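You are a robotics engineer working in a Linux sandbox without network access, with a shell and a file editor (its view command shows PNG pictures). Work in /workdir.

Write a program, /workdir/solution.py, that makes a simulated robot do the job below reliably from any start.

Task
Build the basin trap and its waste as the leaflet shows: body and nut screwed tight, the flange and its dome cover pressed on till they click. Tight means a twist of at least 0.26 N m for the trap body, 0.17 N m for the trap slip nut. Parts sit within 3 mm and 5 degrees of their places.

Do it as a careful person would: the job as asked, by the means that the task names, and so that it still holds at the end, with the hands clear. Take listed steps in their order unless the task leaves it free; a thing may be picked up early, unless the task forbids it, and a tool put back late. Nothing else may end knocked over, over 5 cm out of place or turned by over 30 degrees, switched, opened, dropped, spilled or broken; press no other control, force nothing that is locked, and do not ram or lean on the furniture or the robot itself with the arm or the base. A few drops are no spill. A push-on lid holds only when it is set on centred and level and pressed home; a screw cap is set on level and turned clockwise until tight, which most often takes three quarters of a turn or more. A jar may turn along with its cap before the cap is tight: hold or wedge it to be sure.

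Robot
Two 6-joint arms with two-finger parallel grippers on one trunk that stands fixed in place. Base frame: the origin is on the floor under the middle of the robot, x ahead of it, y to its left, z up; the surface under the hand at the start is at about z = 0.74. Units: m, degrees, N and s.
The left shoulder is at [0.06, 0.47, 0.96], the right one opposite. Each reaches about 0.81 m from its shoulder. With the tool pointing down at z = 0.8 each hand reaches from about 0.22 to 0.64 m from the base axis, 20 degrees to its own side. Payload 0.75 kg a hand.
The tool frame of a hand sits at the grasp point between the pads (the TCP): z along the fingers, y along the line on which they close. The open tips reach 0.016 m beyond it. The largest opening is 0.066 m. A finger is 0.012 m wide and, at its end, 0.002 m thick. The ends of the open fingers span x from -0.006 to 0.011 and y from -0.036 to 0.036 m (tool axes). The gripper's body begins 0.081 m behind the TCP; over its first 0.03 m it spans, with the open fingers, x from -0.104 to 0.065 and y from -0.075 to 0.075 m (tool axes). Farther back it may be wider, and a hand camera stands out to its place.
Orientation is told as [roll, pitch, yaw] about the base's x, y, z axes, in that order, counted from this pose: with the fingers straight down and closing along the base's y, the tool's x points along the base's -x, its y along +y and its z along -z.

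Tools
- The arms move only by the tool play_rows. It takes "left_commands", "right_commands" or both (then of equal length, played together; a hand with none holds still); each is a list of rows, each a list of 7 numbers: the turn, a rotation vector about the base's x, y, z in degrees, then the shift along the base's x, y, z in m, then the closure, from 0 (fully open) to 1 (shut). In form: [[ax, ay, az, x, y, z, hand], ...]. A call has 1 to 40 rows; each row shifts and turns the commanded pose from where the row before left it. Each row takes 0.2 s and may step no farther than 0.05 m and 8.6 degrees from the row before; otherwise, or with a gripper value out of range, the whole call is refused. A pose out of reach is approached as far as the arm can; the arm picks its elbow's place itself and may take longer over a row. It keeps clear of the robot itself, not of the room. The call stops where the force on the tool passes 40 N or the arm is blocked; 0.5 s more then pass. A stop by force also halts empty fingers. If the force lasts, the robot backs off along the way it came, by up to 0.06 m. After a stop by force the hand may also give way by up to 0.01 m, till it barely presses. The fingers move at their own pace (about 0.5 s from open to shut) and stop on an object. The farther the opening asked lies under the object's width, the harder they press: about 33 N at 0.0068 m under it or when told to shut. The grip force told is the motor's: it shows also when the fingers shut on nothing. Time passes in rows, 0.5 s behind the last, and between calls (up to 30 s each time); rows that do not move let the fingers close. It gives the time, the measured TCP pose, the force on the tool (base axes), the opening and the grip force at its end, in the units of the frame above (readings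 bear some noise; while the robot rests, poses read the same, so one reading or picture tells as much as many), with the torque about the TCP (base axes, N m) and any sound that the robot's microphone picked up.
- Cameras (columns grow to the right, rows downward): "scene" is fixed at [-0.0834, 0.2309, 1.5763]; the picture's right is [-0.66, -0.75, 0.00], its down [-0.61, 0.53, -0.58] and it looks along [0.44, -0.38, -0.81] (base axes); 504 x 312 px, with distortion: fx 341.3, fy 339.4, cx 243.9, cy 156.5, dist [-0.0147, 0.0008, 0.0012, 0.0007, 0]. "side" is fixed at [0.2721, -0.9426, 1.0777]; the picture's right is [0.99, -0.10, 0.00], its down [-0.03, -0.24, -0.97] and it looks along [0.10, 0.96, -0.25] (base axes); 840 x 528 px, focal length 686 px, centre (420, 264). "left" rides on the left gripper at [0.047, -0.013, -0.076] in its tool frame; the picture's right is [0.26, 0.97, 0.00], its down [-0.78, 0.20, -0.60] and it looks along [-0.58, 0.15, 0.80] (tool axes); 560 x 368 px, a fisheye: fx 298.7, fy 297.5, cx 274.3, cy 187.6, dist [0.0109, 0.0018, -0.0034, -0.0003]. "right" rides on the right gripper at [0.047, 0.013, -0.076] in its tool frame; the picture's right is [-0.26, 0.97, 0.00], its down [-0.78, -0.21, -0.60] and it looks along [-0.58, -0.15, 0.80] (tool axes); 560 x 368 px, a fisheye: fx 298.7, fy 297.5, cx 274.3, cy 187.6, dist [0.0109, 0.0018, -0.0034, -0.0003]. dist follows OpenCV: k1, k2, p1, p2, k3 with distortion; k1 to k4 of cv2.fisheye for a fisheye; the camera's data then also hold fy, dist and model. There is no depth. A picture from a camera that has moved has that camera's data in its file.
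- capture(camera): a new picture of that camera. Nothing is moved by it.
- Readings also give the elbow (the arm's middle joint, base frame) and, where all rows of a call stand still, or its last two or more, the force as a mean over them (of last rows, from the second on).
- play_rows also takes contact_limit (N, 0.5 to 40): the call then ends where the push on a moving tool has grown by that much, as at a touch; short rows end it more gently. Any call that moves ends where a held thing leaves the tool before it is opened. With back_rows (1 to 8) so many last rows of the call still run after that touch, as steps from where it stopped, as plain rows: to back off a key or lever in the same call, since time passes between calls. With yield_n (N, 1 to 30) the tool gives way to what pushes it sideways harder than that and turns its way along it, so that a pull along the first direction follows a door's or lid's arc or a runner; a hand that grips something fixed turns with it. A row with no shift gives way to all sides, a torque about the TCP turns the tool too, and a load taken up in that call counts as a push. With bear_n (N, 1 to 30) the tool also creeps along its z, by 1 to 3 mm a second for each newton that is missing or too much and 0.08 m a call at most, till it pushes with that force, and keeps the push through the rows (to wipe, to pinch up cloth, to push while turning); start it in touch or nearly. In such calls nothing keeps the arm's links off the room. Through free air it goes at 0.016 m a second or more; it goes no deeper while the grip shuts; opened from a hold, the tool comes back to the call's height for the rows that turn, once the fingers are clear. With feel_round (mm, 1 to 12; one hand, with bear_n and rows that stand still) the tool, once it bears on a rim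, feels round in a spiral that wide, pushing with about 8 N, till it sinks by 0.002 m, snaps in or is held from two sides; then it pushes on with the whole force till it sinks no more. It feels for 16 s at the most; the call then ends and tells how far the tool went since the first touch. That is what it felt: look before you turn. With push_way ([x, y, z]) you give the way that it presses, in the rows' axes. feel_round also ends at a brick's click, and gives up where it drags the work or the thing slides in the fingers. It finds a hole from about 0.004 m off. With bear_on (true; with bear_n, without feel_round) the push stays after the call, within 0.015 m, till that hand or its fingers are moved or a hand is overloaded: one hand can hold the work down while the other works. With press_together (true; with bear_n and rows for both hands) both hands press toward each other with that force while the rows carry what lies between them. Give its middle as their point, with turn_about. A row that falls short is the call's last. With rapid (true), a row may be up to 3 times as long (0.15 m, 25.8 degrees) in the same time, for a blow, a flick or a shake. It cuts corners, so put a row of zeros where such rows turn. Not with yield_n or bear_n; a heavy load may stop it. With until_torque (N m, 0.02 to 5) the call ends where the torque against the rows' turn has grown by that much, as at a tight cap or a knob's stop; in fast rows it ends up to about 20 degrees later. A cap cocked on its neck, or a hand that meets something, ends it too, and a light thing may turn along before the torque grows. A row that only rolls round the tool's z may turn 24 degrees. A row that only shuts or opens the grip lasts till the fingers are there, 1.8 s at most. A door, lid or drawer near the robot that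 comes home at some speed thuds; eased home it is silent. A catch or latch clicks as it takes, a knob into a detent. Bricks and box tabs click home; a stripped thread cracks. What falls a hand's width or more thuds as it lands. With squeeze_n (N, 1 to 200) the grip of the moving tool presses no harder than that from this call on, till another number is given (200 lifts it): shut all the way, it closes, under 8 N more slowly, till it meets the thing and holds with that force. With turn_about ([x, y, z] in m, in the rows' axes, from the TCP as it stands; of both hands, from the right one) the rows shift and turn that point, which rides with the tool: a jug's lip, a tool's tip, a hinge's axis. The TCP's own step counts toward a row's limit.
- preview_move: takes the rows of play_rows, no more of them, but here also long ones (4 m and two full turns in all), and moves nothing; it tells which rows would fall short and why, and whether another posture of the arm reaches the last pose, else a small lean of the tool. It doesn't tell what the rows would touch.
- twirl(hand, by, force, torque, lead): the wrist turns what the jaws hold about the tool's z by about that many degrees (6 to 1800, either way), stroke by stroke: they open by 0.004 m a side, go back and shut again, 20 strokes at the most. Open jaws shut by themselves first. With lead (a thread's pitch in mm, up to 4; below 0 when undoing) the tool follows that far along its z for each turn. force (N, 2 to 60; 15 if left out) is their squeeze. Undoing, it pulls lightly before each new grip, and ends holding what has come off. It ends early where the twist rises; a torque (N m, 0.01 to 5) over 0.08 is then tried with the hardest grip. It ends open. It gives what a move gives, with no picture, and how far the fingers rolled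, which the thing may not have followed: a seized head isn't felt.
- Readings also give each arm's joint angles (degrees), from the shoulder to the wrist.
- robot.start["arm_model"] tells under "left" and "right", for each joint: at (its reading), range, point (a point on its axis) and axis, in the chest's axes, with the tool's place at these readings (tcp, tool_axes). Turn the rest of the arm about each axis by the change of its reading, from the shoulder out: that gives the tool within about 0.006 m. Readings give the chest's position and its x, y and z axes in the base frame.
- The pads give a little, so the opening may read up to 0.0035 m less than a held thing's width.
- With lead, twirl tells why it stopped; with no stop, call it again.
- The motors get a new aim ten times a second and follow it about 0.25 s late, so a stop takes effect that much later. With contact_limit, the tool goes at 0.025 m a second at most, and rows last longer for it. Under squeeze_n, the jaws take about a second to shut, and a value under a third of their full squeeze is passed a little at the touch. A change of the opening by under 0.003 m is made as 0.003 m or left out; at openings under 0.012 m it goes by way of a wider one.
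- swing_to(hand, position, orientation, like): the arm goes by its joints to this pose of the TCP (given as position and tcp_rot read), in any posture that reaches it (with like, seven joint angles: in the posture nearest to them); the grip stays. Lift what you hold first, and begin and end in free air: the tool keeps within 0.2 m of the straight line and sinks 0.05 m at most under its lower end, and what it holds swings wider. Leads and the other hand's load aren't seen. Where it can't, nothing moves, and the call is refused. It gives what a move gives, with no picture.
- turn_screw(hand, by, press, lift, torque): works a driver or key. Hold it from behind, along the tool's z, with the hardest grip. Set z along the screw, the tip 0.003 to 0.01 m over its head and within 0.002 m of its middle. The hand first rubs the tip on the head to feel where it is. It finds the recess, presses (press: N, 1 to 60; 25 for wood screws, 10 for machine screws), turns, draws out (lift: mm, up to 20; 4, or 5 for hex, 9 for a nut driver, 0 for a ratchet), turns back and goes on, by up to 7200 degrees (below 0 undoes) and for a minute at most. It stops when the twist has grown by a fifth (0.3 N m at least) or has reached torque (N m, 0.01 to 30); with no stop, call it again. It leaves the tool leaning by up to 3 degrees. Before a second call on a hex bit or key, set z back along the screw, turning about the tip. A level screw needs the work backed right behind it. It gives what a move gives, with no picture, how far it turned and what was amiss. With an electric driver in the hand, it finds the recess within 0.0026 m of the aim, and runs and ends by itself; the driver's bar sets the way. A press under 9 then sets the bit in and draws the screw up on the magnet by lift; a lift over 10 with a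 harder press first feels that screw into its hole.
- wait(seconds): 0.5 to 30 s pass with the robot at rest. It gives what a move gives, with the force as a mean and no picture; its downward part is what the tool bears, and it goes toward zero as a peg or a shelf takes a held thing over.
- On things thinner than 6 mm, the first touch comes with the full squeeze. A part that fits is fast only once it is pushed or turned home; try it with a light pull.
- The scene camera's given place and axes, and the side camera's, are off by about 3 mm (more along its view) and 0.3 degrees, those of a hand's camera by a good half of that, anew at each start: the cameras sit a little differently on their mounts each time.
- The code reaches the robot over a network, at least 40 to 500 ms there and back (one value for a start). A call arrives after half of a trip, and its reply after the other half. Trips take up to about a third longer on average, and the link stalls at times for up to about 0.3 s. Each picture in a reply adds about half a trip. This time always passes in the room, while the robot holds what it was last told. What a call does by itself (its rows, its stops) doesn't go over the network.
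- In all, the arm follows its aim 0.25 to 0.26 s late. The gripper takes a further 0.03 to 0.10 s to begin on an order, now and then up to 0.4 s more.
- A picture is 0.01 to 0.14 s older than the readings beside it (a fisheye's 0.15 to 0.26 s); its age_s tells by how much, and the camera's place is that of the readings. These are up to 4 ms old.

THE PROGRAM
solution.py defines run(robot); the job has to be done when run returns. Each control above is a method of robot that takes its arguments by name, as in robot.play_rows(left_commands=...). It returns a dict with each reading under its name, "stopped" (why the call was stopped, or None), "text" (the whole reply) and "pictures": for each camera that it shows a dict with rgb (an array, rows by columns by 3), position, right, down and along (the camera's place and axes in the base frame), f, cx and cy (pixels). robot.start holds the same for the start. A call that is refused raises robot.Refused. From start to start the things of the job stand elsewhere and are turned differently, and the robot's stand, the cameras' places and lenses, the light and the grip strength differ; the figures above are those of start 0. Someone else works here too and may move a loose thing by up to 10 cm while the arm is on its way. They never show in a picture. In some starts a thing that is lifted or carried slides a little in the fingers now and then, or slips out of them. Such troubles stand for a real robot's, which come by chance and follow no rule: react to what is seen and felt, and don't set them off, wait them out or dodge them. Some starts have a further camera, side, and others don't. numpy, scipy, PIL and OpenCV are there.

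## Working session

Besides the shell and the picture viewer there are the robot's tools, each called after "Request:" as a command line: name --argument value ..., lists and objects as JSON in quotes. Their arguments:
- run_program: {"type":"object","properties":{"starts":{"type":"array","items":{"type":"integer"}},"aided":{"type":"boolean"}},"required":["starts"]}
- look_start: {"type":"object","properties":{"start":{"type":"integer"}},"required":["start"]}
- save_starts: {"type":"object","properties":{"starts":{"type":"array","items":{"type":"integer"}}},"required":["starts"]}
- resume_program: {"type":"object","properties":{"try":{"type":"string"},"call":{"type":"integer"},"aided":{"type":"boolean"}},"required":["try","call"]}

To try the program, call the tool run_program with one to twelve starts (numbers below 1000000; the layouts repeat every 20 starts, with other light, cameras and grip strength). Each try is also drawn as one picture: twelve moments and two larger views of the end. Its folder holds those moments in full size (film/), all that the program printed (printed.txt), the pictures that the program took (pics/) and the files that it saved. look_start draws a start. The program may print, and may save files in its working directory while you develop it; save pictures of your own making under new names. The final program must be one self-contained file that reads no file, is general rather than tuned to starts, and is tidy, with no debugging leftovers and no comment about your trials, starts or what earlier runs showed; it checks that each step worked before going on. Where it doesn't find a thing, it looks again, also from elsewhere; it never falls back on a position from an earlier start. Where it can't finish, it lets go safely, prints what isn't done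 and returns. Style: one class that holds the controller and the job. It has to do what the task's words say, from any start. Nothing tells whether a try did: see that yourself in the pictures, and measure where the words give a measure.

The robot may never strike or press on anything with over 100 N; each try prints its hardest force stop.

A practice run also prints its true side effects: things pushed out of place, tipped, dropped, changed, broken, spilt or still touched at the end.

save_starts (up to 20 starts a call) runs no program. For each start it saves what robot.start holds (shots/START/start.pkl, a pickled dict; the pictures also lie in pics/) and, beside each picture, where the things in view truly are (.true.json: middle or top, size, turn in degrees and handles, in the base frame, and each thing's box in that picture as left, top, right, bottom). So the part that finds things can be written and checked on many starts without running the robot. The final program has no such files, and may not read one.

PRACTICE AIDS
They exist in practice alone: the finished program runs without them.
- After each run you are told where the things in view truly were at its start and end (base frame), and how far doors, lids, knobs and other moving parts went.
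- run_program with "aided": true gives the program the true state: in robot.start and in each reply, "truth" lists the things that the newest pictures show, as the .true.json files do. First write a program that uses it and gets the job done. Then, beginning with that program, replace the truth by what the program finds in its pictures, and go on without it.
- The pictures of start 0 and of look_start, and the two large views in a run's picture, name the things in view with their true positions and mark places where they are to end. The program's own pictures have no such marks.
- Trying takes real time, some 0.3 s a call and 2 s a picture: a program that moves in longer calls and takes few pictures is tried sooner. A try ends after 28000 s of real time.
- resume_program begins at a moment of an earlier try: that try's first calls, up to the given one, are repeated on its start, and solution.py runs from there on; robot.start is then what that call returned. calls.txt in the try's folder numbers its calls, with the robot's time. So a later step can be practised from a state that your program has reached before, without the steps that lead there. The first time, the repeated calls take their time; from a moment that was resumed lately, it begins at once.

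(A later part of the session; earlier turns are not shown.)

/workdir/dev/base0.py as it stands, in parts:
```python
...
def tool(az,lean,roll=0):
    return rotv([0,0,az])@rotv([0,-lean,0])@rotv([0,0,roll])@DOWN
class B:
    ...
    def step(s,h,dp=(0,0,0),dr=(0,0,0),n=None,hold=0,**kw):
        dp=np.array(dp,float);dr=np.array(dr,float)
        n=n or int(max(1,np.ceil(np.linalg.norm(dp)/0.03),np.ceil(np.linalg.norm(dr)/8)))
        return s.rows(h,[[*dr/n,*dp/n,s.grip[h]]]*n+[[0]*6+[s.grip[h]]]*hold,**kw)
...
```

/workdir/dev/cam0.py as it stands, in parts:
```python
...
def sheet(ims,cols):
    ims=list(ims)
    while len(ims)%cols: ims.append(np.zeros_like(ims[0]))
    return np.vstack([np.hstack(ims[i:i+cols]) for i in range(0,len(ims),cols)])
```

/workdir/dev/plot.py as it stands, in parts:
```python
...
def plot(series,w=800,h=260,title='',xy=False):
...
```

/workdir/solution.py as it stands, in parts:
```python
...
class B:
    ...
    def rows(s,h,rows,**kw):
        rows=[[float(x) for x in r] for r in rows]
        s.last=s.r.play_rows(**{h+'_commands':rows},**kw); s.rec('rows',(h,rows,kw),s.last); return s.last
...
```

View /workdir/v/a.png

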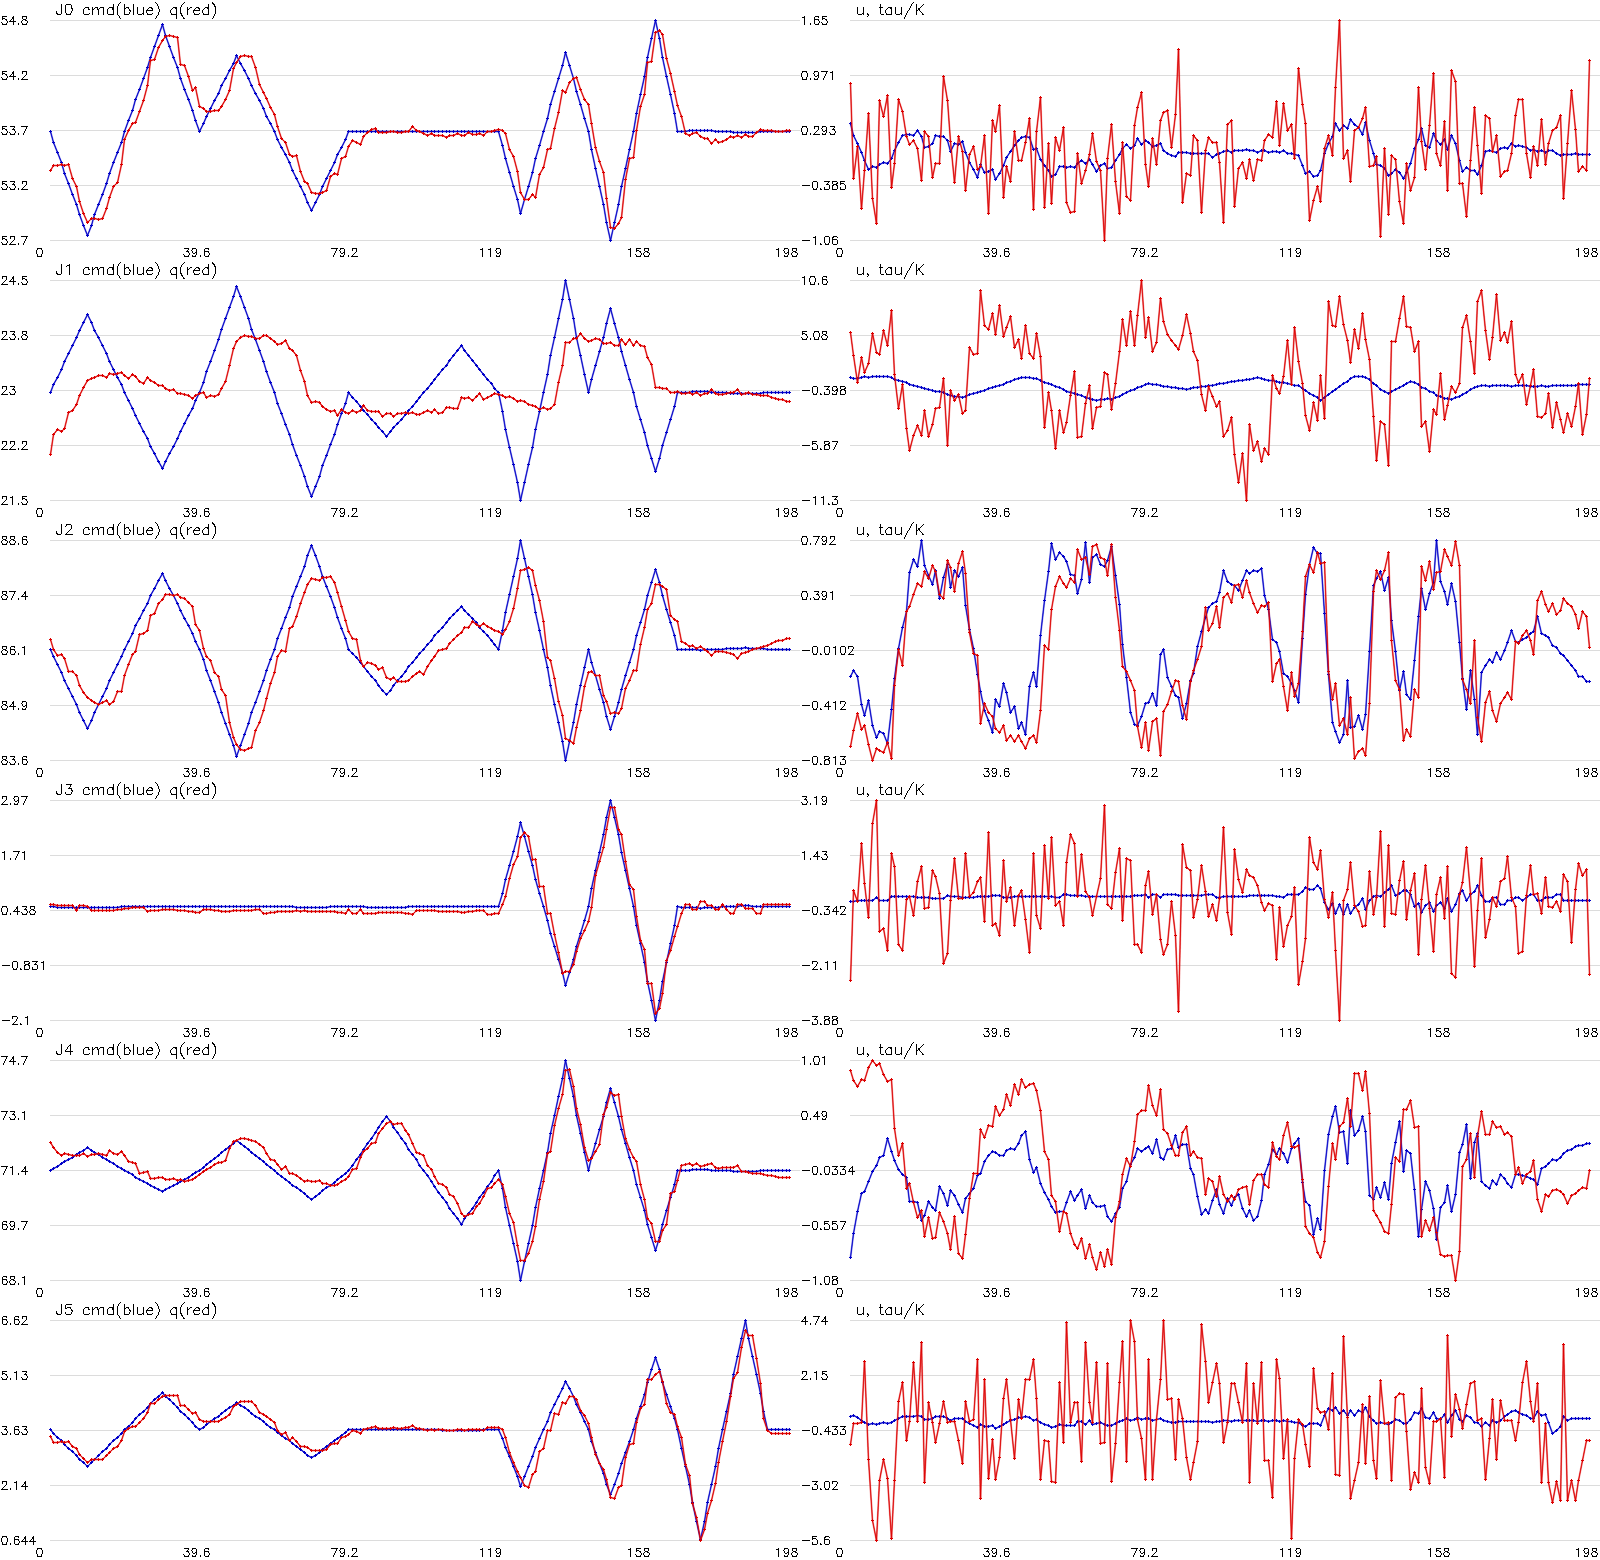

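```bash
mkdir -p /workdir/src; cd /workdir; cat > src/a_geometry.py <<'E'
"""Builds the basin trap and its waste in the order of the leaflet.

Lengths are in metres and angles in degrees unless a comment says otherwise.
Poses are 4 x 4 matrices. Each arm is calibrated against the outline of the work
board, and each part is located by fitting its shape to the hand cameras' pictures.
"""
from types import SimpleNamespace

import cv2
import numpy as np
from scipy.spatial.transform import Rotation

MM = 0.001
X, Y, Z = np.eye(3)
HANDS = ("left", "right")


# ------------------------------------------------------------------ poses

def unit(v):
    return v / (np.linalg.norm(v, axis=-1, keepdims=True) + 1e-12)


def turn(vector):
    """Rotation matrix of a rotation vector."""
    return cv2.Rodrigues(np.radians(np.array(vector, float)))[0]


def turn_of(matrix):
    """Rotation vector of a rotation matrix."""
    return np.degrees(Rotation.from_matrix(matrix[:3, :3]).as_rotvec())


def turn_onto(a, b):
    """The smallest rotation that takes direction a to direction b."""
    axis = np.cross(a, b)
    return turn(unit(axis if axis.any() else np.cross(a, [0.6, 0.8, 0.0])) * angle(a, b))


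def angle(a, b):
    return float(np.degrees(np.arccos(np.clip(unit(a) @ unit(b), -1, 1))))


def bearing(v):
    return float(np.degrees(np.arctan2(v[1], v[0])))


def wrap(degrees):
    return (degrees + 180) % 360 - 180


def pose(position=(0, 0, 0), rotation=np.eye(3)):
    matrix = np.eye(4)
    matrix[:3, :3], matrix[:3, 3] = rotation, position
    return matrix


def inverse(matrix):
    return pose(-matrix[:3, 3] @ matrix[:3, :3], matrix[:3, :3].T)


def carry(matrix, points):
    """Points of a frame, told in the frame's parent."""
    return np.asarray(points) @ matrix[:3, :3].T + matrix[:3, 3]


def shifted(matrix, shift):
    return pose(matrix[:3, 3] + shift, matrix[:3, :3])


def turned(matrix, rotation, centre):
    return pose(centre + rotation @ (matrix[:3, 3] - centre), rotation @ matrix[:3, :3])


def nudged(matrix, step):
    """The pose moved by six numbers: a shift, then a turn about its origin."""
    return pose(matrix[:3, 3] + step[:3], turn(step[3:]) @ matrix[:3, :3])


def step_between(a, b):
    return np.r_[b[:3, 3] - a[:3, 3], turn_of(b[:3, :3] @ a[:3, :3].T)]


def slopes(function, x, steps):
    """Value and numeric Jacobian of a function."""
    value = function(x)
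    return value, np.stack([(function(x + d) - value) / d.sum() for d in np.diag(steps)], -1)


# ------------------------------------------------------------------ arm kinematics

SHOULDER = {"left": np.array([0.06, 0.47, 0.96]), "right": np.array([0.06, -0.47, 0.96])}
MIRROR = {"left": -1, "right": 1}
UPPER_ARM, FOREARM, HAND_LENGTH = np.array([0.06, 0.0, 0.3]), 0.3, 0.1997
JOINT_LOW = np.array([-175, -104, 20, -172, -102, -172])
JOINT_HIGH = np.array([175, 68, 175, 172, 123, 172])
FINGERS_DOWN = np.diag([-1.0, 1.0, -1.0])
WRIST_TO_TOOL = np.array([[0.0, 0, 1], [0, 1, 0], [-1, 0, 0]])


def forearm_axes(hand, q):
    return turn(Z * MIRROR[hand] * q[0]) @ turn(Y * (q[1] + q[2] - 90))


def elbow_at(hand, q):
    return SHOULDER[hand] + turn(Z * MIRROR[hand] * q[0]) @ turn(Y * q[1]) @ UPPER_ARM


def forward(hand, q):
    """Tool pose at the joint angles q."""
    side, forearm = MIRROR[hand], forearm_axes(hand, q)
    wrist = forearm @ turn(X * side * q[3]) @ turn(Y * q[4]) @ turn(X * side * q[5])
    position = elbow_at(hand, q) + forearm[:, 0] * FOREARM + wrist[:, 0] * HAND_LENGTH
    return pose(position, wrist @ WRIST_TO_TOOL)


def backward(hand, tool, near):
    """Joint angles for a tool pose, with the wrist nearest to that of near; None if too far."""
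    side, upper = MIRROR[hand], np.linalg.norm(UPPER_ARM)
    wrist = tool[:3, 3] - tool[:3, 2] * HAND_LENGTH - SHOULDER[hand]
    span = np.linalg.norm(wrist)
    if not 0.1 < span < upper + FOREARM:
        return None
    raised = np.arccos((upper**2 + span**2 - FOREARM**2) / (2 * upper * span))
    bent = np.arccos((span**2 - upper**2 - FOREARM**2) / (2 * upper * FOREARM))
    crank = np.arctan2(UPPER_ARM[0], UPPER_ARM[2])
    arm = np.degrees([side * np.arctan2(wrist[1], wrist[0]),
                      np.arccos(wrist[2] / span) - raised - crank, bent + crank])
    m = forearm_axes(hand, arm).T @ tool[:3, :3] @ WRIST_TO_TOOL.T
    options = [np.r_[arm, np.degrees([side * np.arctan2(s * m[1, 0], -s * m[2, 0]),
                                      s * np.arccos(np.clip(m[0, 0], -1, 1)),
                                      side * np.arctan2(s * m[0, 1], s * m[0, 2])])]
               for s in (1, -1)]
    return min(options, key=lambda q: np.abs(q - near)[3:5].sum())


def tool_axes(heading, lean=0.0, roll=0.0):
    """Fingers down, leaning out toward a heading, rolled anticlockwise as seen from above."""
    return turn(Z * heading) @ turn(-Y * lean) @ turn(Z * roll) @ FINGERS_DOWN


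# An arm's errors: six joint zeros, the shift and tilt of its base, the shift and turn of its camera.
ERROR_SPREAD = np.r_[0.7, 0.7, 0.7, 2.5, 2.5, 2.5, 10 * MM, 10 * MM, 4 * MM, 0.4, 0.4,
                     [1.5 * MM] * 3, [0.2] * 3]


def base_error(hand, errors):
    return turned(pose(errors[6:9]), turn([*errors[9:11], 0]), SHOULDER[hand] + errors[6:9])


def true_tool(hand, errors, q):
    return base_error(hand, errors) @ forward(hand, q + errors[:6])
E
cat > /tmp/t.py <<'E'
exec(open('/workdir/src/a_geometry.py').read())
import sys; sys.path.insert(0,'/workdir/dev'); import kin0,time
rng=np.random.default_rng(0)
for h in HANDS:
    for i in range(3):
        q=rng.uniform([-60,-20,30,-90,-90,-170],[60,60,150,90,120,170])
        T=forward(h,q); p,R=kin0.fk(h,np.radians(q))[:2]
        print(abs(T[:3,3]-p).max(),abs(T[:3,:3]-R).max(),abs(backward(h,T,q)-q).max())
t=time.time()
for i in range(1000): forward(h,q)
print(time.time()-t);t=time.time()
for i in range(1000): backward(h,T,q)
print(time.time()-t)
E
python3 /tmp/t.py
```

```text
1.1102230246251565e-16 1.6653345369377348e-16 5.684341886080802e-14
2.7755575615628914e-17 2.220446049250313e-16 7.105427357601002e-15
1.1102230246251565e-16 2.42861286636753e-16 3.197442310920451e-14
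1.1102230246251565e-16 3.3306690738754696e-16 2.3092638912203256e-14
1.6653345369377348e-16 3.3306690738754696e-16 7.815970093361102e-14
0.0 1.6653345369377348e-16 7.105427357601002e-14
0.05974841117858887
0.052398681640625
```

```bash
cd /workdir; cat src/a_geometry.py > solution.py; cat >> solution.py <<'E'
import pickle,time
np.set_printoptions(precision=2,suppress=True,linewidth=200)
DEAD=np.array([0.22,0.95,0.55,0.2,0.33,0.2])
class M:
    def __init__(s,robot):
        s.r=robot; s.a={h:SimpleNamespace(grip=0,slack=np.array([-DEAD,DEAD])) for h in HANDS}; s.take(robot.start); s.log=[]
    def take(s,r):
        s.last=r
        for h,a in s.a.items():
            a.T=pose(r[h+'_position'],Rotation.from_euler('xyz',r[h+'_tcp_rot'],degrees=True).as_matrix()@FINGERS_DOWN)
            a.q=backward(h,a.T,np.delete(r[h+'_joint angles'],2))
    def swing(s,h,q):
        T=forward(h,q)
        s.take(s.r.swing_to(hand=h,position=T[:3,3].tolist(),orientation=Rotation.from_matrix(T[:3,:3]@FINGERS_DOWN).as_euler('xyz',degrees=True).tolist(),like=np.insert(q,2,0).tolist()))
        s.a[h].aim=q
    def play(s,h,qs,**kw):
        a=s.a[h]; rows=[]; T=forward(h,a.aim)
        for q in qs:
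            U=forward(h,q); d=step_between(T,U); rows.append([*map(float,d[3:]),*map(float,d[:3]),a.grip]); T=U
        s.take(s.r.play_rows(**{h+'_commands':rows},**kw)); a.aim=qs[-1]
    def fine(s,h,T,hold=3,eps=np.array([.02,.03,.03,.04,.04,.15])):
        a=s.a[h]; qd=backward(h,T,a.q); e=qd-a.q; q0=a.q
        sg=np.sign(e)*(abs(e)>eps); mid=a.slack.mean(0)
        u=np.where(sg>0,a.slack[1],np.where(sg<0,a.slack[0],mid))
        n=int(np.ceil(np.linalg.norm(T[:3,3]-a.T[:3,3])/0.004))
        qs=[q0+e*(i+1)/n+u for i in range(n)]+[qd+u]*hold+[qd+mid]
        s.play(h,qs)
        s.log.append((h,q0,qd,u,a.q,hold,T,a.T))
        err=qd-a.q
        for j in range(6):
            if sg[j]: a.slack[int(sg[j]>0),j]+=np.clip(err[j],-.2,.2)*0.6
        return (a.T[:3,3]-T[:3,3])*1e3,err
def run(robot):
    m=M(robot); rng=np.random.default_rng(1)
    m.swing('left',np.array([20,0,90,0,90,0.]))
    for h,p,az,lean in (('right',[0.33,-0.1,0.93],50,0),('right',[0.42,-0.0,0.95],50,25)):
        T0=pose(p,tool_axes(az,lean)); m.swing(h,backward(h,T0,np.array([50,20,80,0,80,0])))
        for k in range(10):
            T=shifted(T0,rng.normal(size=3)*(0.008 if k%2 else 0.002))
            for it in range(4):
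                e,eq=m.fine(h,T); print(k,it,e,eq,m.a[h].slack.mean(0),np.diff(m.a[h].slack,axis=0)[0]/2)
        for k in range(8):
            e,eq=m.fine(h,shifted(T,-Z*0.003*(k+1))); print('down',k,e,eq)
        for k in range(4):
            m.take(robot.wait(seconds=2)); print('wait',(m.a[h].T[:3,3]-T[:3,3])*1e3)
    pickle.dump(m.log,open('log.pkl','wb'))
E
```

```text
(no output)
```

Request:
run_program --starts '[3]'

```text
start 3: the program ran to its end; ended at 198 s after 107 calls; force stops 0; side effects: none; picture: runs/006_start3/film.png
truly, at the start (base frame, m): trap bowl middle [0.341, 0.045, 0.773], turned -42.0 degrees; large trap seal middle [0.369, 0.146, 0.757], turned -90.0 degrees; trap inlet pipe middle [0.591, 0.234, 0.8], turned -78.0 degrees; trap cone washer middle [0.434, 0.235, 0.758], turned -90.0 degrees; trap slip ring middle [0.354, 0.235, 0.756], turned -90.0 degrees; hair catcher basket middle [0.541, 0.073, 0.767], turned -92.0 degrees; trap body middle [0.498, -0.111, 0.776], turned -23.0 degrees; trap slip nut middle [0.316, -0.092, 0.76], turned -13.0 degrees; basin waste flange middle [0.395, -0.176, 0.771], turned 36.0 degrees; waste dome cover middle [0.369, -0.266, 0.753], turned -75.0 degrees; teal work board middle [0.444, 0.01, 0.753], turned -90.0 degrees; basin trap leaflet middle [0.719, -0.032, 0.873], turned -90.0 degrees
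truly, at the end (base frame, m): trap bowl middle [0.341, 0.045, 0.773], turned -42.0 degrees; large trap seal middle [0.369, 0.146, 0.757], turned -90.0 degrees; trap inlet pipe middle [0.591, 0.234, 0.8], turned -78.0 degrees; trap cone washer middle [0.434, 0.235, 0.758], turned -90.0 degrees; trap slip ring middle [0.354, 0.235, 0.756], turned -90.0 degrees; hair catcher basket middle [0.541, 0.073, 0.767], turned -92.0 degrees; trap body middle [0.498, -0.111, 0.776], turned -23.0 degrees; trap slip nut middle [0.316, -0.092, 0.76], turned -13.0 degrees; basin waste flange middle [0.395, -0.176, 0.771], turned 36.0 degrees; waste dome cover middle [0.369, -0.266, 0.753], turned -75.0 degrees; teal work board middle [0.444, 0.01, 0.753], turned -90.0 degrees; basin trap leaflet middle [0.719, -0.032, 0.873], turned -90.0 degrees
11 -0.42] [-0.02 -1.44 -0.47  0.   -0.07 -0.04] [ 0.1   1.26  0.34  0.09 -0.08  0.17]
6 3 [-0.09 -0.48 -1.14] [ 0.1  -0.   -0.19 -0.28  0.1   0.42] [ 0.01 -1.44 -0.47 -0.06 -0.04  0.02] [ 0.07  1.26  0.34  0.03 -0.05  0.11]
7 0 [ 1.15 -0.25 -0.29] [ 0.11 -0.05  0.01 -0.03  0.15  0.3 ] [ 0.04 -1.46 -0.47 -0.06  0.    0.08] [ 0.11  1.27  0.34  0.04 -0.09  0.17]
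7 1 [-0.15  0.85  0.31] [-0.02 -0.05  0.11 -0.16  0.04  0.17] [ 0.04 -1.48 -0.47 -0.06  0.02  0.13] [ 0.1   1.29  0.34  0.04 -0.08  0.22]
7 2 [ 1.05 -0.05  0.31] [-0.02 -0.    0.01  0.38  0.17 -0.41] [ 0.04 -1.48 -0.46 -0.    0.07  0.07] [ 0.1   1.29  0.34 -0.02 -0.03  0.16]
7 3 [-0.35  0.35  0.41] [-0.02  0.07 -0.07 -0.1   0.11  0.04] [ 0.04 -1.48 -0.46 -0.03  0.1   0.08] [ 0.1   1.29  0.34 -0.05  0.    0.15]
8 0 [0.14 0.04 0.67] [-0.04  0.12 -0.14  0.17  0.21  0.05] [ 0.02 -1.44 -0.51  0.02  0.16  0.09] [0.11 1.25 0.38 0.   0.06 0.13]
8 1 [-1.06 -0.66  0.07] [-0.01  0.14 -0.16 -0.13 -0.17  0.07] [ 0.02 -1.4  -0.55 -0.02  0.11  0.09] [ 0.12  1.29  0.43 -0.04  0.01  0.13]
8 2 [ 0.04 -0.26 -0.63] [-0.02 -0.05 -0.    0.12 -0.05 -0.09] [ 0.02 -1.41 -0.56  0.02  0.09  0.09] [ 0.12  1.27  0.43 -0.07  0.03  0.13]
8 3 [-0.46  0.34  0.37] [-0.    0.02  0.04 -0.19 -0.05  0.02] [ 0.02 -1.41 -0.56 -0.04  0.08  0.09] [ 0.12  1.27  0.43 -0.13  0.04  0.13]
9 0 [-0.74  0.39 -1.19] [-0.07 -0.08 -0.07 -0.04  0.05 -0.13] [ 0.   -1.43 -0.58 -0.04  0.09  0.05] [ 0.14  1.29  0.41 -0.13  0.03  0.17]
9 1 [1.16 0.49 1.31] [ 0.03 -0.06  0.3   0.12 -0.04 -0.04] [ 0.01 -1.45 -0.52 -0.04  0.08  0.05] [ 0.13  1.31  0.35 -0.13  0.01  0.17]
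9 2 [ 0.26  0.29 -0.19] [-0.08 -0.04 -0.    0.3   0.13 -0.25] [-0.01 -1.46 -0.52  0.02  0.12  0.05] [ 0.1   1.32  0.35 -0.07 -0.02  0.17]
9 3 [-0.34  0.79  0.51] [-0.04 -0.06  0.21 -0.12 -0.14 -0.14] [-0.03 -1.48 -0.52 -0.02  0.08  0.01] [ 0.12  1.34  0.35 -0.11 -0.07  0.21]
down 0 [-0.74 -0.11 -0.59] [-0.03 -0.09  0.13 -0.07 -0.33 -0.07]
down 1 [-0.24  0.29  0.11] [-0.02 -0.01  0.04 -0.06 -0.03 -0.07]
down 2 [-1.44 -1.51 -2.19] [ 0.    0.1  -0.48 -0.09 -0.01 -0.04]
down 3 [-0.04 -0.41  1.81] [-0.02  0.28 -0.17  0.15  0.09 -0.11]
down 4 [ 0.16 -0.31 -1.79] [-0.   -0.12 -0.11  0.13  0.13 -0.09]
down 5 [-0.14 -1.11 -1.39] [-0.01  0.06 -0.35  0.26  0.18 -0.18]
down 6 [-0.34 -0.71 -0.69] [-0.03  0.   -0.08  0.19 -0.13 -0.24]
down 7 [ 0.36  0.99 -2.19] [-0.05 -0.39  0.26  0.08  0.02 -0.19]
wait [  0.36   0.99 -25.99]
wait [  0.36   0.99 -25.69]
wait [  0.36   0.89 -25.49]
wait [  0.36   0.89 -25.29]
```

```bash
cd /workdir; sed -n '1,8p;25,60p;85,104p' runs/006_start3/printed.txt
```

```text
0 0 [  0.81  -0.44 -13.16] [ 0.16 -1.76  0.2  -0.11  0.07  0.09] [ 0.05 -0.06  0.06 -0.03  0.02  0.03] [0.17 1.01 0.49 0.17 0.31 0.17]
0 1 [ -2.19  -2.44 -13.96] [-0.08 -1.38 -0.59  0.08  0.16  0.  ] [ 0.02 -0.12 -0.   -0.01  0.07  0.03] [0.15 1.07 0.43 0.14 0.36 0.17]
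0 2 [ -0.79  -2.24 -11.76] [ 0.05 -1.37 -0.16  0.08 -0.18 -0.17] [ 0.04 -0.18 -0.05  0.02  0.01  0.03] [0.13 1.13 0.48 0.17 0.3  0.17]
0 3 [ -0.59  -0.74 -10.76] [ 0.03 -1.29 -0.09 -0.09  0.08  0.26] [ 0.05 -0.24 -0.08 -0.01  0.04  0.09] [0.14 1.19 0.51 0.14 0.28 0.11]
1 0 [ -2.67  -2.64 -10.07] [-0.06 -0.92 -0.55 -0.06 -0.13 -0.05] [ 0.03 -0.3  -0.14 -0.03 -0.    0.07] [0.12 1.25 0.45 0.16 0.24 0.1 ]
1 1 [-0.47 -0.34 -7.97] [ 0.01 -0.93 -0.11 -0.09  0.14  0.04] [ 0.03 -0.36 -0.17 -0.05  0.04  0.07] [0.12 1.31 0.48 0.19 0.2  0.1 ]
1 2 [ 0.03 -0.94 -7.47] [-0.03 -0.81 -0.2   0.23  0.18  0.01] [ 0.03 -0.42 -0.23  0.01  0.1   0.07] [0.12 1.37 0.54 0.13 0.25 0.1 ]
1 3 [-0.57 -0.54 -5.67] [ 0.02 -0.76  0.07 -0.09 -0.21  0.14] [ 0.04 -0.48 -0.21 -0.02  0.04  0.07] [0.12 1.43 0.52 0.1  0.19 0.1 ]
6 0 [ 0.06  0.71 -0.72] [-0.   -0.15  0.1  -0.1   0.06 -0.17] [ 0.04 -0.95 -0.43 -0.07  0.08  0.06] [0.13 1.66 0.31 0.08 0.01 0.01]
6 1 [0.76 0.01 1.48] [ 0.02  0.19 -0.    0.12  0.11  0.19] [ 0.04 -0.89 -0.43 -0.03  0.12  0.11] [ 0.13  1.6   0.31  0.04  0.04 -0.05]
6 2 [-0.84 -0.19 -5.92] [-0.04 -0.8   0.1  -0.07 -0.19 -0.02] [ 0.02 -0.95 -0.43 -0.05  0.06  0.11] [ 0.12  1.54  0.31  0.02 -0.02 -0.05]
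6 3 [ 0.36 -0.39  0.98] [-0.02  0.06  0.09  0.21 -0.17  0.02] [ 0.02 -0.93 -0.4   0.01  0.01  0.11] [ 0.12  1.52  0.33 -0.04  0.04 -0.05]
7 0 [ 0.    0.45 -6.15] [-0.05 -0.86  0.16  0.04 -0.01 -0.06] [ 0.   -0.99 -0.35  0.02  0.01  0.09] [ 0.11  1.46  0.29 -0.03  0.03 -0.07]
7 1 [-0.1   0.45 -1.05] [-0.04 -0.18  0.08 -0.01  0.   -0.04] [-0.01 -1.05 -0.33  0.02  0.01  0.09] [ 0.12  1.52  0.31 -0.03  0.03 -0.07]
7 2 [-0.5  -0.25  0.15] [-0.03  0.1  -0.13  0.    0.03 -0.03] [-0.02 -1.02 -0.37  0.02  0.01  0.09] [ 0.13  1.49  0.27 -0.03  0.03 -0.07]
7 3 [-0.1  -0.15 -4.85] [-0.02 -0.62  0.03  0.05 -0.02 -0.03] [-0.03 -1.08 -0.36  0.02  0.01  0.09] [ 0.13  1.43  0.26 -0.03  0.03 -0.07]
8 0 [0.42 0.58 0.55] [ 0.   -0.1   0.27  0.   -0.17 -0.3 ] [-0.03 -1.11 -0.3   0.02 -0.05  0.03] [ 0.13  1.46  0.32 -0.03  0.08 -0.01]
8 1 [-0.38  0.08 -0.65] [-0.04 -0.01 -0.12  0.    0.13 -0.04] [-0.03 -1.11 -0.33  0.02 -0.01  0.02] [ 0.13  1.46  0.28 -0.03  0.05  0.  ]
8 2 [ 0.32 -0.32  0.45] [ 0.06 -0.03  0.13 -0.01 -0.2   0.06] [-0.01 -1.11 -0.29  0.02 -0.07  0.02] [ 0.12  1.46  0.25 -0.03 -0.01  0.  ]
8 3 [ 0.42 -0.12  0.05] [ 0.1  -0.02  0.04 -0.1  -0.01  0.13] [ 0.02 -1.11 -0.28  0.02 -0.07  0.02] [ 0.14  1.46  0.26 -0.03 -0.01  0.  ]
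9 0 [-0.32 -1.51 -4.34] [ 0.05 -0.37 -0.27  0.06  0.04  0.04] [ 0.04 -1.17 -0.34  0.03 -0.06  0.03] [ 0.16  1.4   0.32 -0.05  0.    0.01]
9 1 [0.38 1.09 0.86] [-0.04 -0.1   0.32  0.01 -0.13  0.05] [ 0.02 -1.2  -0.28  0.04 -0.06  0.03] [ 0.15  1.43  0.26 -0.05  0.    0.01]
9 2 [-0.62 -0.11  0.86] [-0.01  0.14 -0.05 -0.1  -0.08  0.02] [ 0.02 -1.16 -0.29  0.04 -0.09  0.03] [ 0.15  1.39  0.24 -0.05  0.03  0.01]
9 3 [-0.02 -0.31 -2.64] [-0.01 -0.3  -0.05  0.08  0.04  0.06] [ 0.02 -1.22 -0.31  0.06 -0.07  0.03] [ 0.15  1.33  0.26 -0.07  0.01  0.01]
down 0 [-0.22  0.19  0.36] [-0.04  0.02  0.05  0.   -0.06  0.06]
down 1 [-0.42 -0.01 -2.94] [ 0.01 -0.38  0.02 -0.14 -0.03  0.15]
down 2 [ 0.18  0.79 -0.84] [ 0.   -0.12  0.02 -0.1   0.2   0.13]
down 3 [ 0.58 -0.11 -1.74] [ 0.07 -0.28  0.1  -0.02 -0.02  0.18]
down 4 [-0.02 -1.31 -0.74] [ 0.05  0.08 -0.28  0.1   0.09  0.12]
down 5 [ 0.28 -0.31  0.56] [ 0.05  0.05  0.03  0.   -0.08  0.15]
down 6 [-0.02 -1.21 -0.54] [ 0.05  0.01 -0.13  0.09 -0.09  0.12]
down 7 [0.88 0.19 0.46] [ 0.03 -0.03  0.15  0.11 -0.02 -0.11]
wait [  0.88   0.29 -23.44]
wait [  0.78   0.39 -23.24]
wait [  0.78   0.39 -23.04]
wait [  0.68   0.29 -22.94]
0 0 [-0.54 -0.58 -3.04] [ 0.07 -0.13 -0.28 -0.29  0.12  0.23] [ 0.1  -1.37 -0.37  0.   -0.04  0.2 ] [ 0.18  1.26  0.32 -0.06 -0.02  0.07]
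0 1 [ 0.56  0.62 -0.34] [ 0.05 -0.13  0.13 -0.14  0.11  0.12] [ 0.12 -1.41 -0.33 -0.04 -0.01  0.23] [ 0.19  1.3   0.28 -0.02  0.01  0.1 ]
0 2 [-0.64  0.62 -0.64] [-0.06 -0.05 -0.05 -0.09  0.1  -0.01] [ 0.1  -1.42 -0.34 -0.07  0.02  0.23] [0.17 1.32 0.27 0.01 0.04 0.1 ]
0 3 [ 0.96 -0.68 -0.14] [ 0.16 -0.02 -0.   -0.15  0.02  0.13] [ 0.14 -1.43 -0.34 -0.11  0.03  0.23] [0.13 1.32 0.27 0.05 0.05 0.1 ]
1 0 [-1.04 -0.07 -3.5 ] [-0.04 -0.36  0.13 -0.12 -0.36  0.02] [ 0.13 -1.49 -0.31 -0.15 -0.03  0.24] [ 0.14  1.26  0.23  0.02 -0.01  0.09]
1 1 [-1.14 -1.47 -2.1 ] [-0.06  0.17 -0.62  0.2   0.14 -0.07] [ 0.12 -1.44 -0.37 -0.09  0.01  0.24] [ 0.16  1.21  0.17 -0.04 -0.05  0.09]
1 2 [-0.64 -0.67 -1.8 ] [-0.04 -0.05 -0.18  0.11 -0.08 -0.27] [ 0.1  -1.45 -0.42 -0.06 -0.01  0.24] [ 0.17  1.19  0.22 -0.01 -0.08  0.09]
1 3 [-0.54  0.03 -0.5 ] [-0.04 -0.01 -0.05 -0.   -0.04 -0.22] [ 0.09 -1.45 -0.44 -0.06 -0.02  0.18] [ 0.18  1.2   0.24 -0.01 -0.07  0.15]
8 0 [0.14 0.04 0.67] [-0.04  0.12 -0.14  0.17  0.21  0.05] [ 0.02 -1.44 -0.51  0.02  0.16  0.09] [0.11 1.25 0.38 0.   0.06 0.13]
8 1 [-1.06 -0.66  0.07] [-0.01  0.14 -0.16 -0.13 -0.17  0.07] [ 0.02 -1.4  -0.55 -0.02  0.11  0.09] [ 0.12  1.29  0.43 -0.04  0.01  0.13]
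8 2 [ 0.04 -0.26 -0.63] [-0.02 -0.05 -0.    0.12 -0.05 -0.09] [ 0.02 -1.41 -0.56  0.02  0.09  0.09] [ 0.12  1.27  0.43 -0.07  0.03  0.13]
8 3 [-0.46  0.34  0.37] [-0.    0.02  0.04 -0.19 -0.05  0.02] [ 0.02 -1.41 -0.56 -0.04  0.08  0.09] [ 0.12  1.27  0.43 -0.13  0.04  0.13]
9 0 [-0.74  0.39 -1.19] [-0.07 -0.08 -0.07 -0.04  0.05 -0.13] [ 0.   -1.43 -0.58 -0.04  0.09  0.05] [ 0.14  1.29  0.41 -0.13  0.03  0.17]
9 1 [1.16 0.49 1.31] [ 0.03 -0.06  0.3   0.12 -0.04 -0.04] [ 0.01 -1.45 -0.52 -0.04  0.08  0.05] [ 0.13  1.31  0.35 -0.13  0.01  0.17]
9 2 [ 0.26  0.29 -0.19] [-0.08 -0.04 -0.    0.3   0.13 -0.25] [-0.01 -1.46 -0.52  0.02  0.12  0.05] [ 0.1   1.32  0.35 -0.07 -0.02  0.17]
9 3 [-0.34  0.79  0.51] [-0.04 -0.06  0.21 -0.12 -0.14 -0.14] [-0.03 -1.48 -0.52 -0.02  0.08  0.01] [ 0.12  1.34  0.35 -0.11 -0.07  0.21]
down 0 [-0.74 -0.11 -0.59] [-0.03 -0.09  0.13 -0.07 -0.33 -0.07]
down 1 [-0.24  0.29  0.11] [-0.02 -0.01  0.04 -0.06 -0.03 -0.07]
down 2 [-1.44 -1.51 -2.19] [ 0.    0.1  -0.48 -0.09 -0.01 -0.04]
down 3 [-0.04 -0.41  1.81] [-0.02  0.28 -0.17  0.15  0.09 -0.11]
down 4 [ 0.16 -0.31 -1.79] [-0.   -0.12 -0.11  0.13  0.13 -0.09]
down 5 [-0.14 -1.11 -1.39] [-0.01  0.06 -0.35  0.26  0.18 -0.18]
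down 6 [-0.34 -0.71 -0.69] [-0.03  0.   -0.08  0.19 -0.13 -0.24]
down 7 [ 0.36  0.99 -2.19] [-0.05 -0.39  0.26  0.08  0.02 -0.19]
wait [  0.36   0.99 -25.99]
wait [  0.36   0.99 -25.69]
wait [  0.36   0.89 -25.49]
wait [  0.36   0.89 -25.29]
```

```bash
cd /workdir; python3 - <<'E'
import sys; sys.path.insert(0,'dev')
from cam0 import *; from plot import *
np.set_printoptions(precision=2,suppress=True,linewidth=200)
L=pickle.load(open('runs/006_start3/log.pkl','rb'))
ims=[]
for j in range(6):
    for part in (L[:48],L[48:]):
        q0=np.array([l[1][j] for l in part]); qd=np.array([l[2][j] for l in part]); u=np.array([l[3][j] for l in part]); q=np.array([l[4][j] for l in part])
        ims.append(plot([qd+u,q,qd],title=f'J{j} cmd(blue) reached(red) wanted(green)'))
cv2.imwrite('v/a.png',sheet(ims,2))
E
```

```text
(no output)
```

View /workdir/v/a.png

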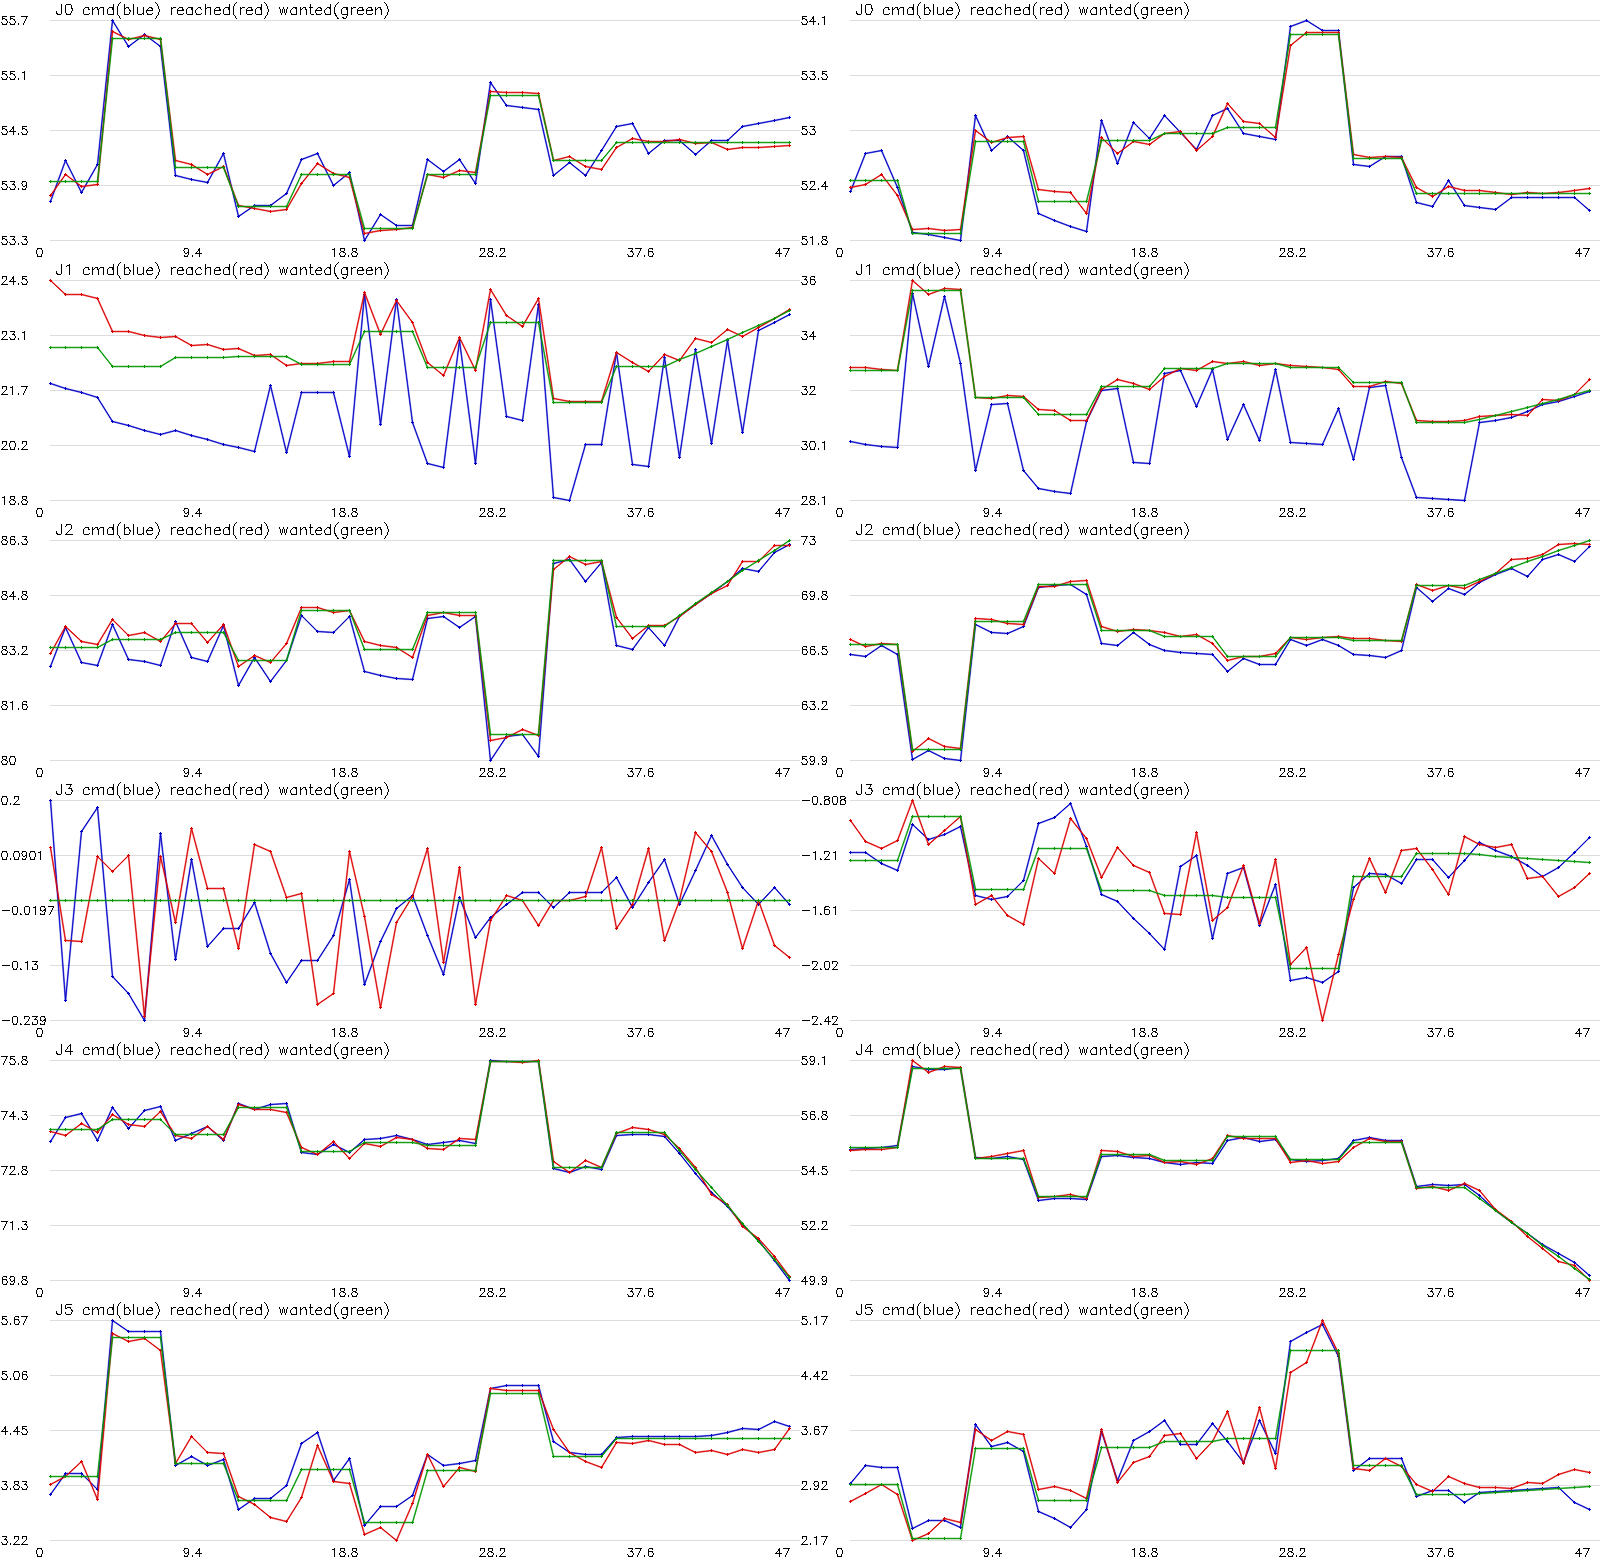

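```bash
cd /workdir; python3 - <<'E'
s=open('solution.py').read()
s=s[:s.index('def run(robot)')]+'''
def run(robot):
    m=M(robot); rng=np.random.default_rng(1)
    m.swing('left',np.array([20,0,90,0,90,0.]))
    h='right'; a=m.a[h]
    T0=pose([0.33,-0.1,0.93],tool_axes(50,0)); q0=backward(h,T0,np.array([50,20,80,0,80,0])); m.swing(h,q0)
    def show(tag): print(tag,a.q-q0,np.delete(m.last[h+'_joint angles'],2)-q0,(a.T[:3,3]-T0[:3,3])*1e3,m.last[h+'_ft_force'])
    show('swing')
    for k in range(3): m.play(h,[q0]*2); show('still')
    E=np.eye(6)
    for k in range(6): m.play(h,[q0+E[1]*2*(-1)**k]*4); show('shoulder jump')
    for k in range(6): m.play(h,[q0+E[1]*2*(-1)**k*x for x in np.linspace(-1,1,20)]); show('shoulder slow')
    for k in range(4): m.play(h,[q0+E[2]*2*(-1)**k*x for x in np.linspace(-1,1,8)]); show('elbow')
    for k in range(4): m.play(h,[q0+E[4]*1*(-1)**k*x for x in np.linspace(-1,1,8)]); show('wrist')
    for k in range(4): m.play(h,[q0+E[3]*1*(-1)**k*x for x in np.linspace(-1,1,8)]); show('roll')
    for rep,amp in ((1,3),(2,2)):
      for k in range(6):
        m.play(h,[q0+rng.choice([-1,1],6)*DEAD*3]*3+[q0+DEAD*amp*x*(-1)**i for i,x in enumerate(np.linspace(1,0,14)) for _ in range(rep)]); show('dither%d'%rep)
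'''
open('solution.py','w').write(s)
E
```

```text
(no output)
```

Request:
run_program --starts '[3]'

```text
start 3: the program crashed; ended at 70 s after 30 calls; force stops 0; side effects: none; picture: runs/007_start3/film.png
truly, at the start (base frame, m): trap bowl middle [0.341, 0.045, 0.773], turned -42.0 degrees; large trap seal middle [0.369, 0.146, 0.757], turned -90.0 degrees; trap inlet pipe middle [0.591, 0.234, 0.8], turned -78.0 degrees; trap cone washer middle [0.434, 0.235, 0.758], turned -90.0 degrees; trap slip ring middle [0.354, 0.235, 0.756], turned -90.0 degrees; hair catcher basket middle [0.541, 0.073, 0.767], turned -92.0 degrees; trap body middle [0.498, -0.111, 0.776], turned -23.0 degrees; trap slip nut middle [0.316, -0.092, 0.76], turned -13.0 degrees; basin waste flange middle [0.395, -0.176, 0.771], turned 36.0 degrees; waste dome cover middle [0.369, -0.266, 0.753], turned -75.0 degrees; teal work board middle [0.444, 0.01, 0.753], turned -90.0 degrees; basin trap leaflet middle [0.719, -0.032, 0.873], turned -90.0 degrees
truly, at the end (base frame, m): trap bowl middle [0.341, 0.045, 0.773], turned -42.0 degrees; large trap seal middle [0.369, 0.146, 0.757], turned -90.0 degrees; trap inlet pipe middle [0.591, 0.234, 0.8], turned -78.0 degrees; trap cone washer middle [0.434, 0.235, 0.758], turned -90.0 degrees; trap slip ring middle [0.354, 0.235, 0.756], turned -90.0 degrees; hair catcher basket middle [0.541, 0.073, 0.767], turned -92.0 degrees; trap body middle [0.498, -0.111, 0.776], turned -23.0 degrees; trap slip nut middle [0.316, -0.092, 0.76], turned -13.0 degrees; basin waste flange middle [0.395, -0.176, 0.771], turned 36.0 degrees; waste dome cover middle [0.369, -0.266, 0.753], turned -75.0 degrees;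 teal work board middle [0.444, 0.01, 0.753], turned -90.0 degrees; basin trap leaflet middle [0.719, -0.032, 0.873], turned -90.0 degrees
-0.02  0.58  0.34 -0.03  0.19 -0.11] [ 0.02  0.71  0.22 -0.1   0.27 -0.18] [-1.4 -2.3 -6.3] [2.1, 2.7, -1.7]
elbow [ 0.02  0.61  1.89 -0.05 -0.09 -0.17] [ 0.02  0.71  1.72 -0.1   0.07 -0.18] [ -5.7  -7.8 -14.1] [1.2, 1.2, 0.7]
elbow [ 0.02  0.61 -1.38  0.06  0.16 -0.2 ] [ 0.02  0.71 -1.48  0.    0.17 -0.28] [3.2 5.  2. ] [-4.4, -4.5, -0.9]
elbow [ 0.03  0.67  1.85 -0.03 -0.01  0.04] [ 0.02  0.71  1.82  0.    0.07 -0.08] [ -5.9  -7.8 -14.4] [1.2, 1.5, 1.8]
elbow [ 0.01  0.65 -1.18 -0.14  0.04 -0.05] [ 0.02  0.71 -1.38 -0.1   0.17 -0.08] [3.5 4.1 0.7] [-2.0, -3.5, -1.3]
wrist [ 0.02  0.64  0.22 -0.12  0.45 -0.05] [ 0.02  0.81  0.02 -0.1   0.57 -0.08] [-1.6 -2.6 -6.2] [1.8, 1.6, 0.8]
wrist [ 0.02  0.68  0.25 -0.12 -1.12 -0.14] [ 0.02  0.81  0.12 -0.1  -1.03 -0.18] [ 1.5  1.7 -6.7] [1.9, 1.6, 0.8]
wrist [ 0.04  0.72  0.27 -0.1   0.63 -0.14] [ 0.02  0.81  0.22 -0.1   0.57 -0.18] [-2.3 -3.2 -7. ] [-0.8, -0.3, -0.3]
wrist [ 0.01  0.73  0.35 -0.07 -0.57 -0.16] [ 0.02  0.81  0.22 -0.1  -0.53 -0.18] [ 0.  -0.2 -7.6] [-1.8, -0.9, 1.5]
roll [ 0.03  0.74  0.33  0.71  0.09 -0.07] [ 0.02  0.81  0.22  0.7   0.27 -0.08] [-3.5 -0.4 -7.5] [-1.5, -2.5, -1.0]
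roll [ 0.06  0.73  0.3  -1.07  0.14  0.25] [ 0.02  0.81  0.12 -1.    0.27  0.12] [ 1.1 -3.8 -7.3] [-0.2, -0.8, 1.2]
roll [ 0.05  0.8   0.25  0.92  0.09 -0.11] [ 0.02  0.91  0.12  1.    0.17 -0.18] [-4.   0.4 -7.6] [0.4, -0.6, 1.2]
roll [-0.01  0.79  0.29 -0.86  0.08 -0.07] [ 0.02  0.91  0.12 -0.9   0.17 -0.08] [ 1.1 -3.5 -7.7] [0.6, 1.6, 1.0]
Traceback (most recent call last):
  File "solution.py", line 202, in run
    m.play(h,[q0+rng.choice([-1,1],6)*DEAD*3]*3+[q0+DEAD*amp*x*(-1)**i for i,x in enumerate(np.linspace(1,0,14)) for _ in range(rep)]); show('dither%d'%rep)
    ~~~~~~^^^^^^^^^^^^^^^^^^^^^^^^^^^^^^^^^^^^^^^^^^^^^^^^^^^^^^^^^^^^^^^^^^^^^^^^^^^^^^^^^^^^^^^^^^^^^^^^^^^^^^^^^^^^^^^^^^^^^^^^^^^^
  File "solution.py", line 172, in play
    s.take(s.r.play_rows(**{h+'_commands':rows},**kw)); a.aim=qs[-1]
           ~~~~~~~~~~~~~^^^^^^^^^^^^^^^^^^^^^^^^^^^^^
Refused: row 5 steps farther than a row can; nothing moved
```

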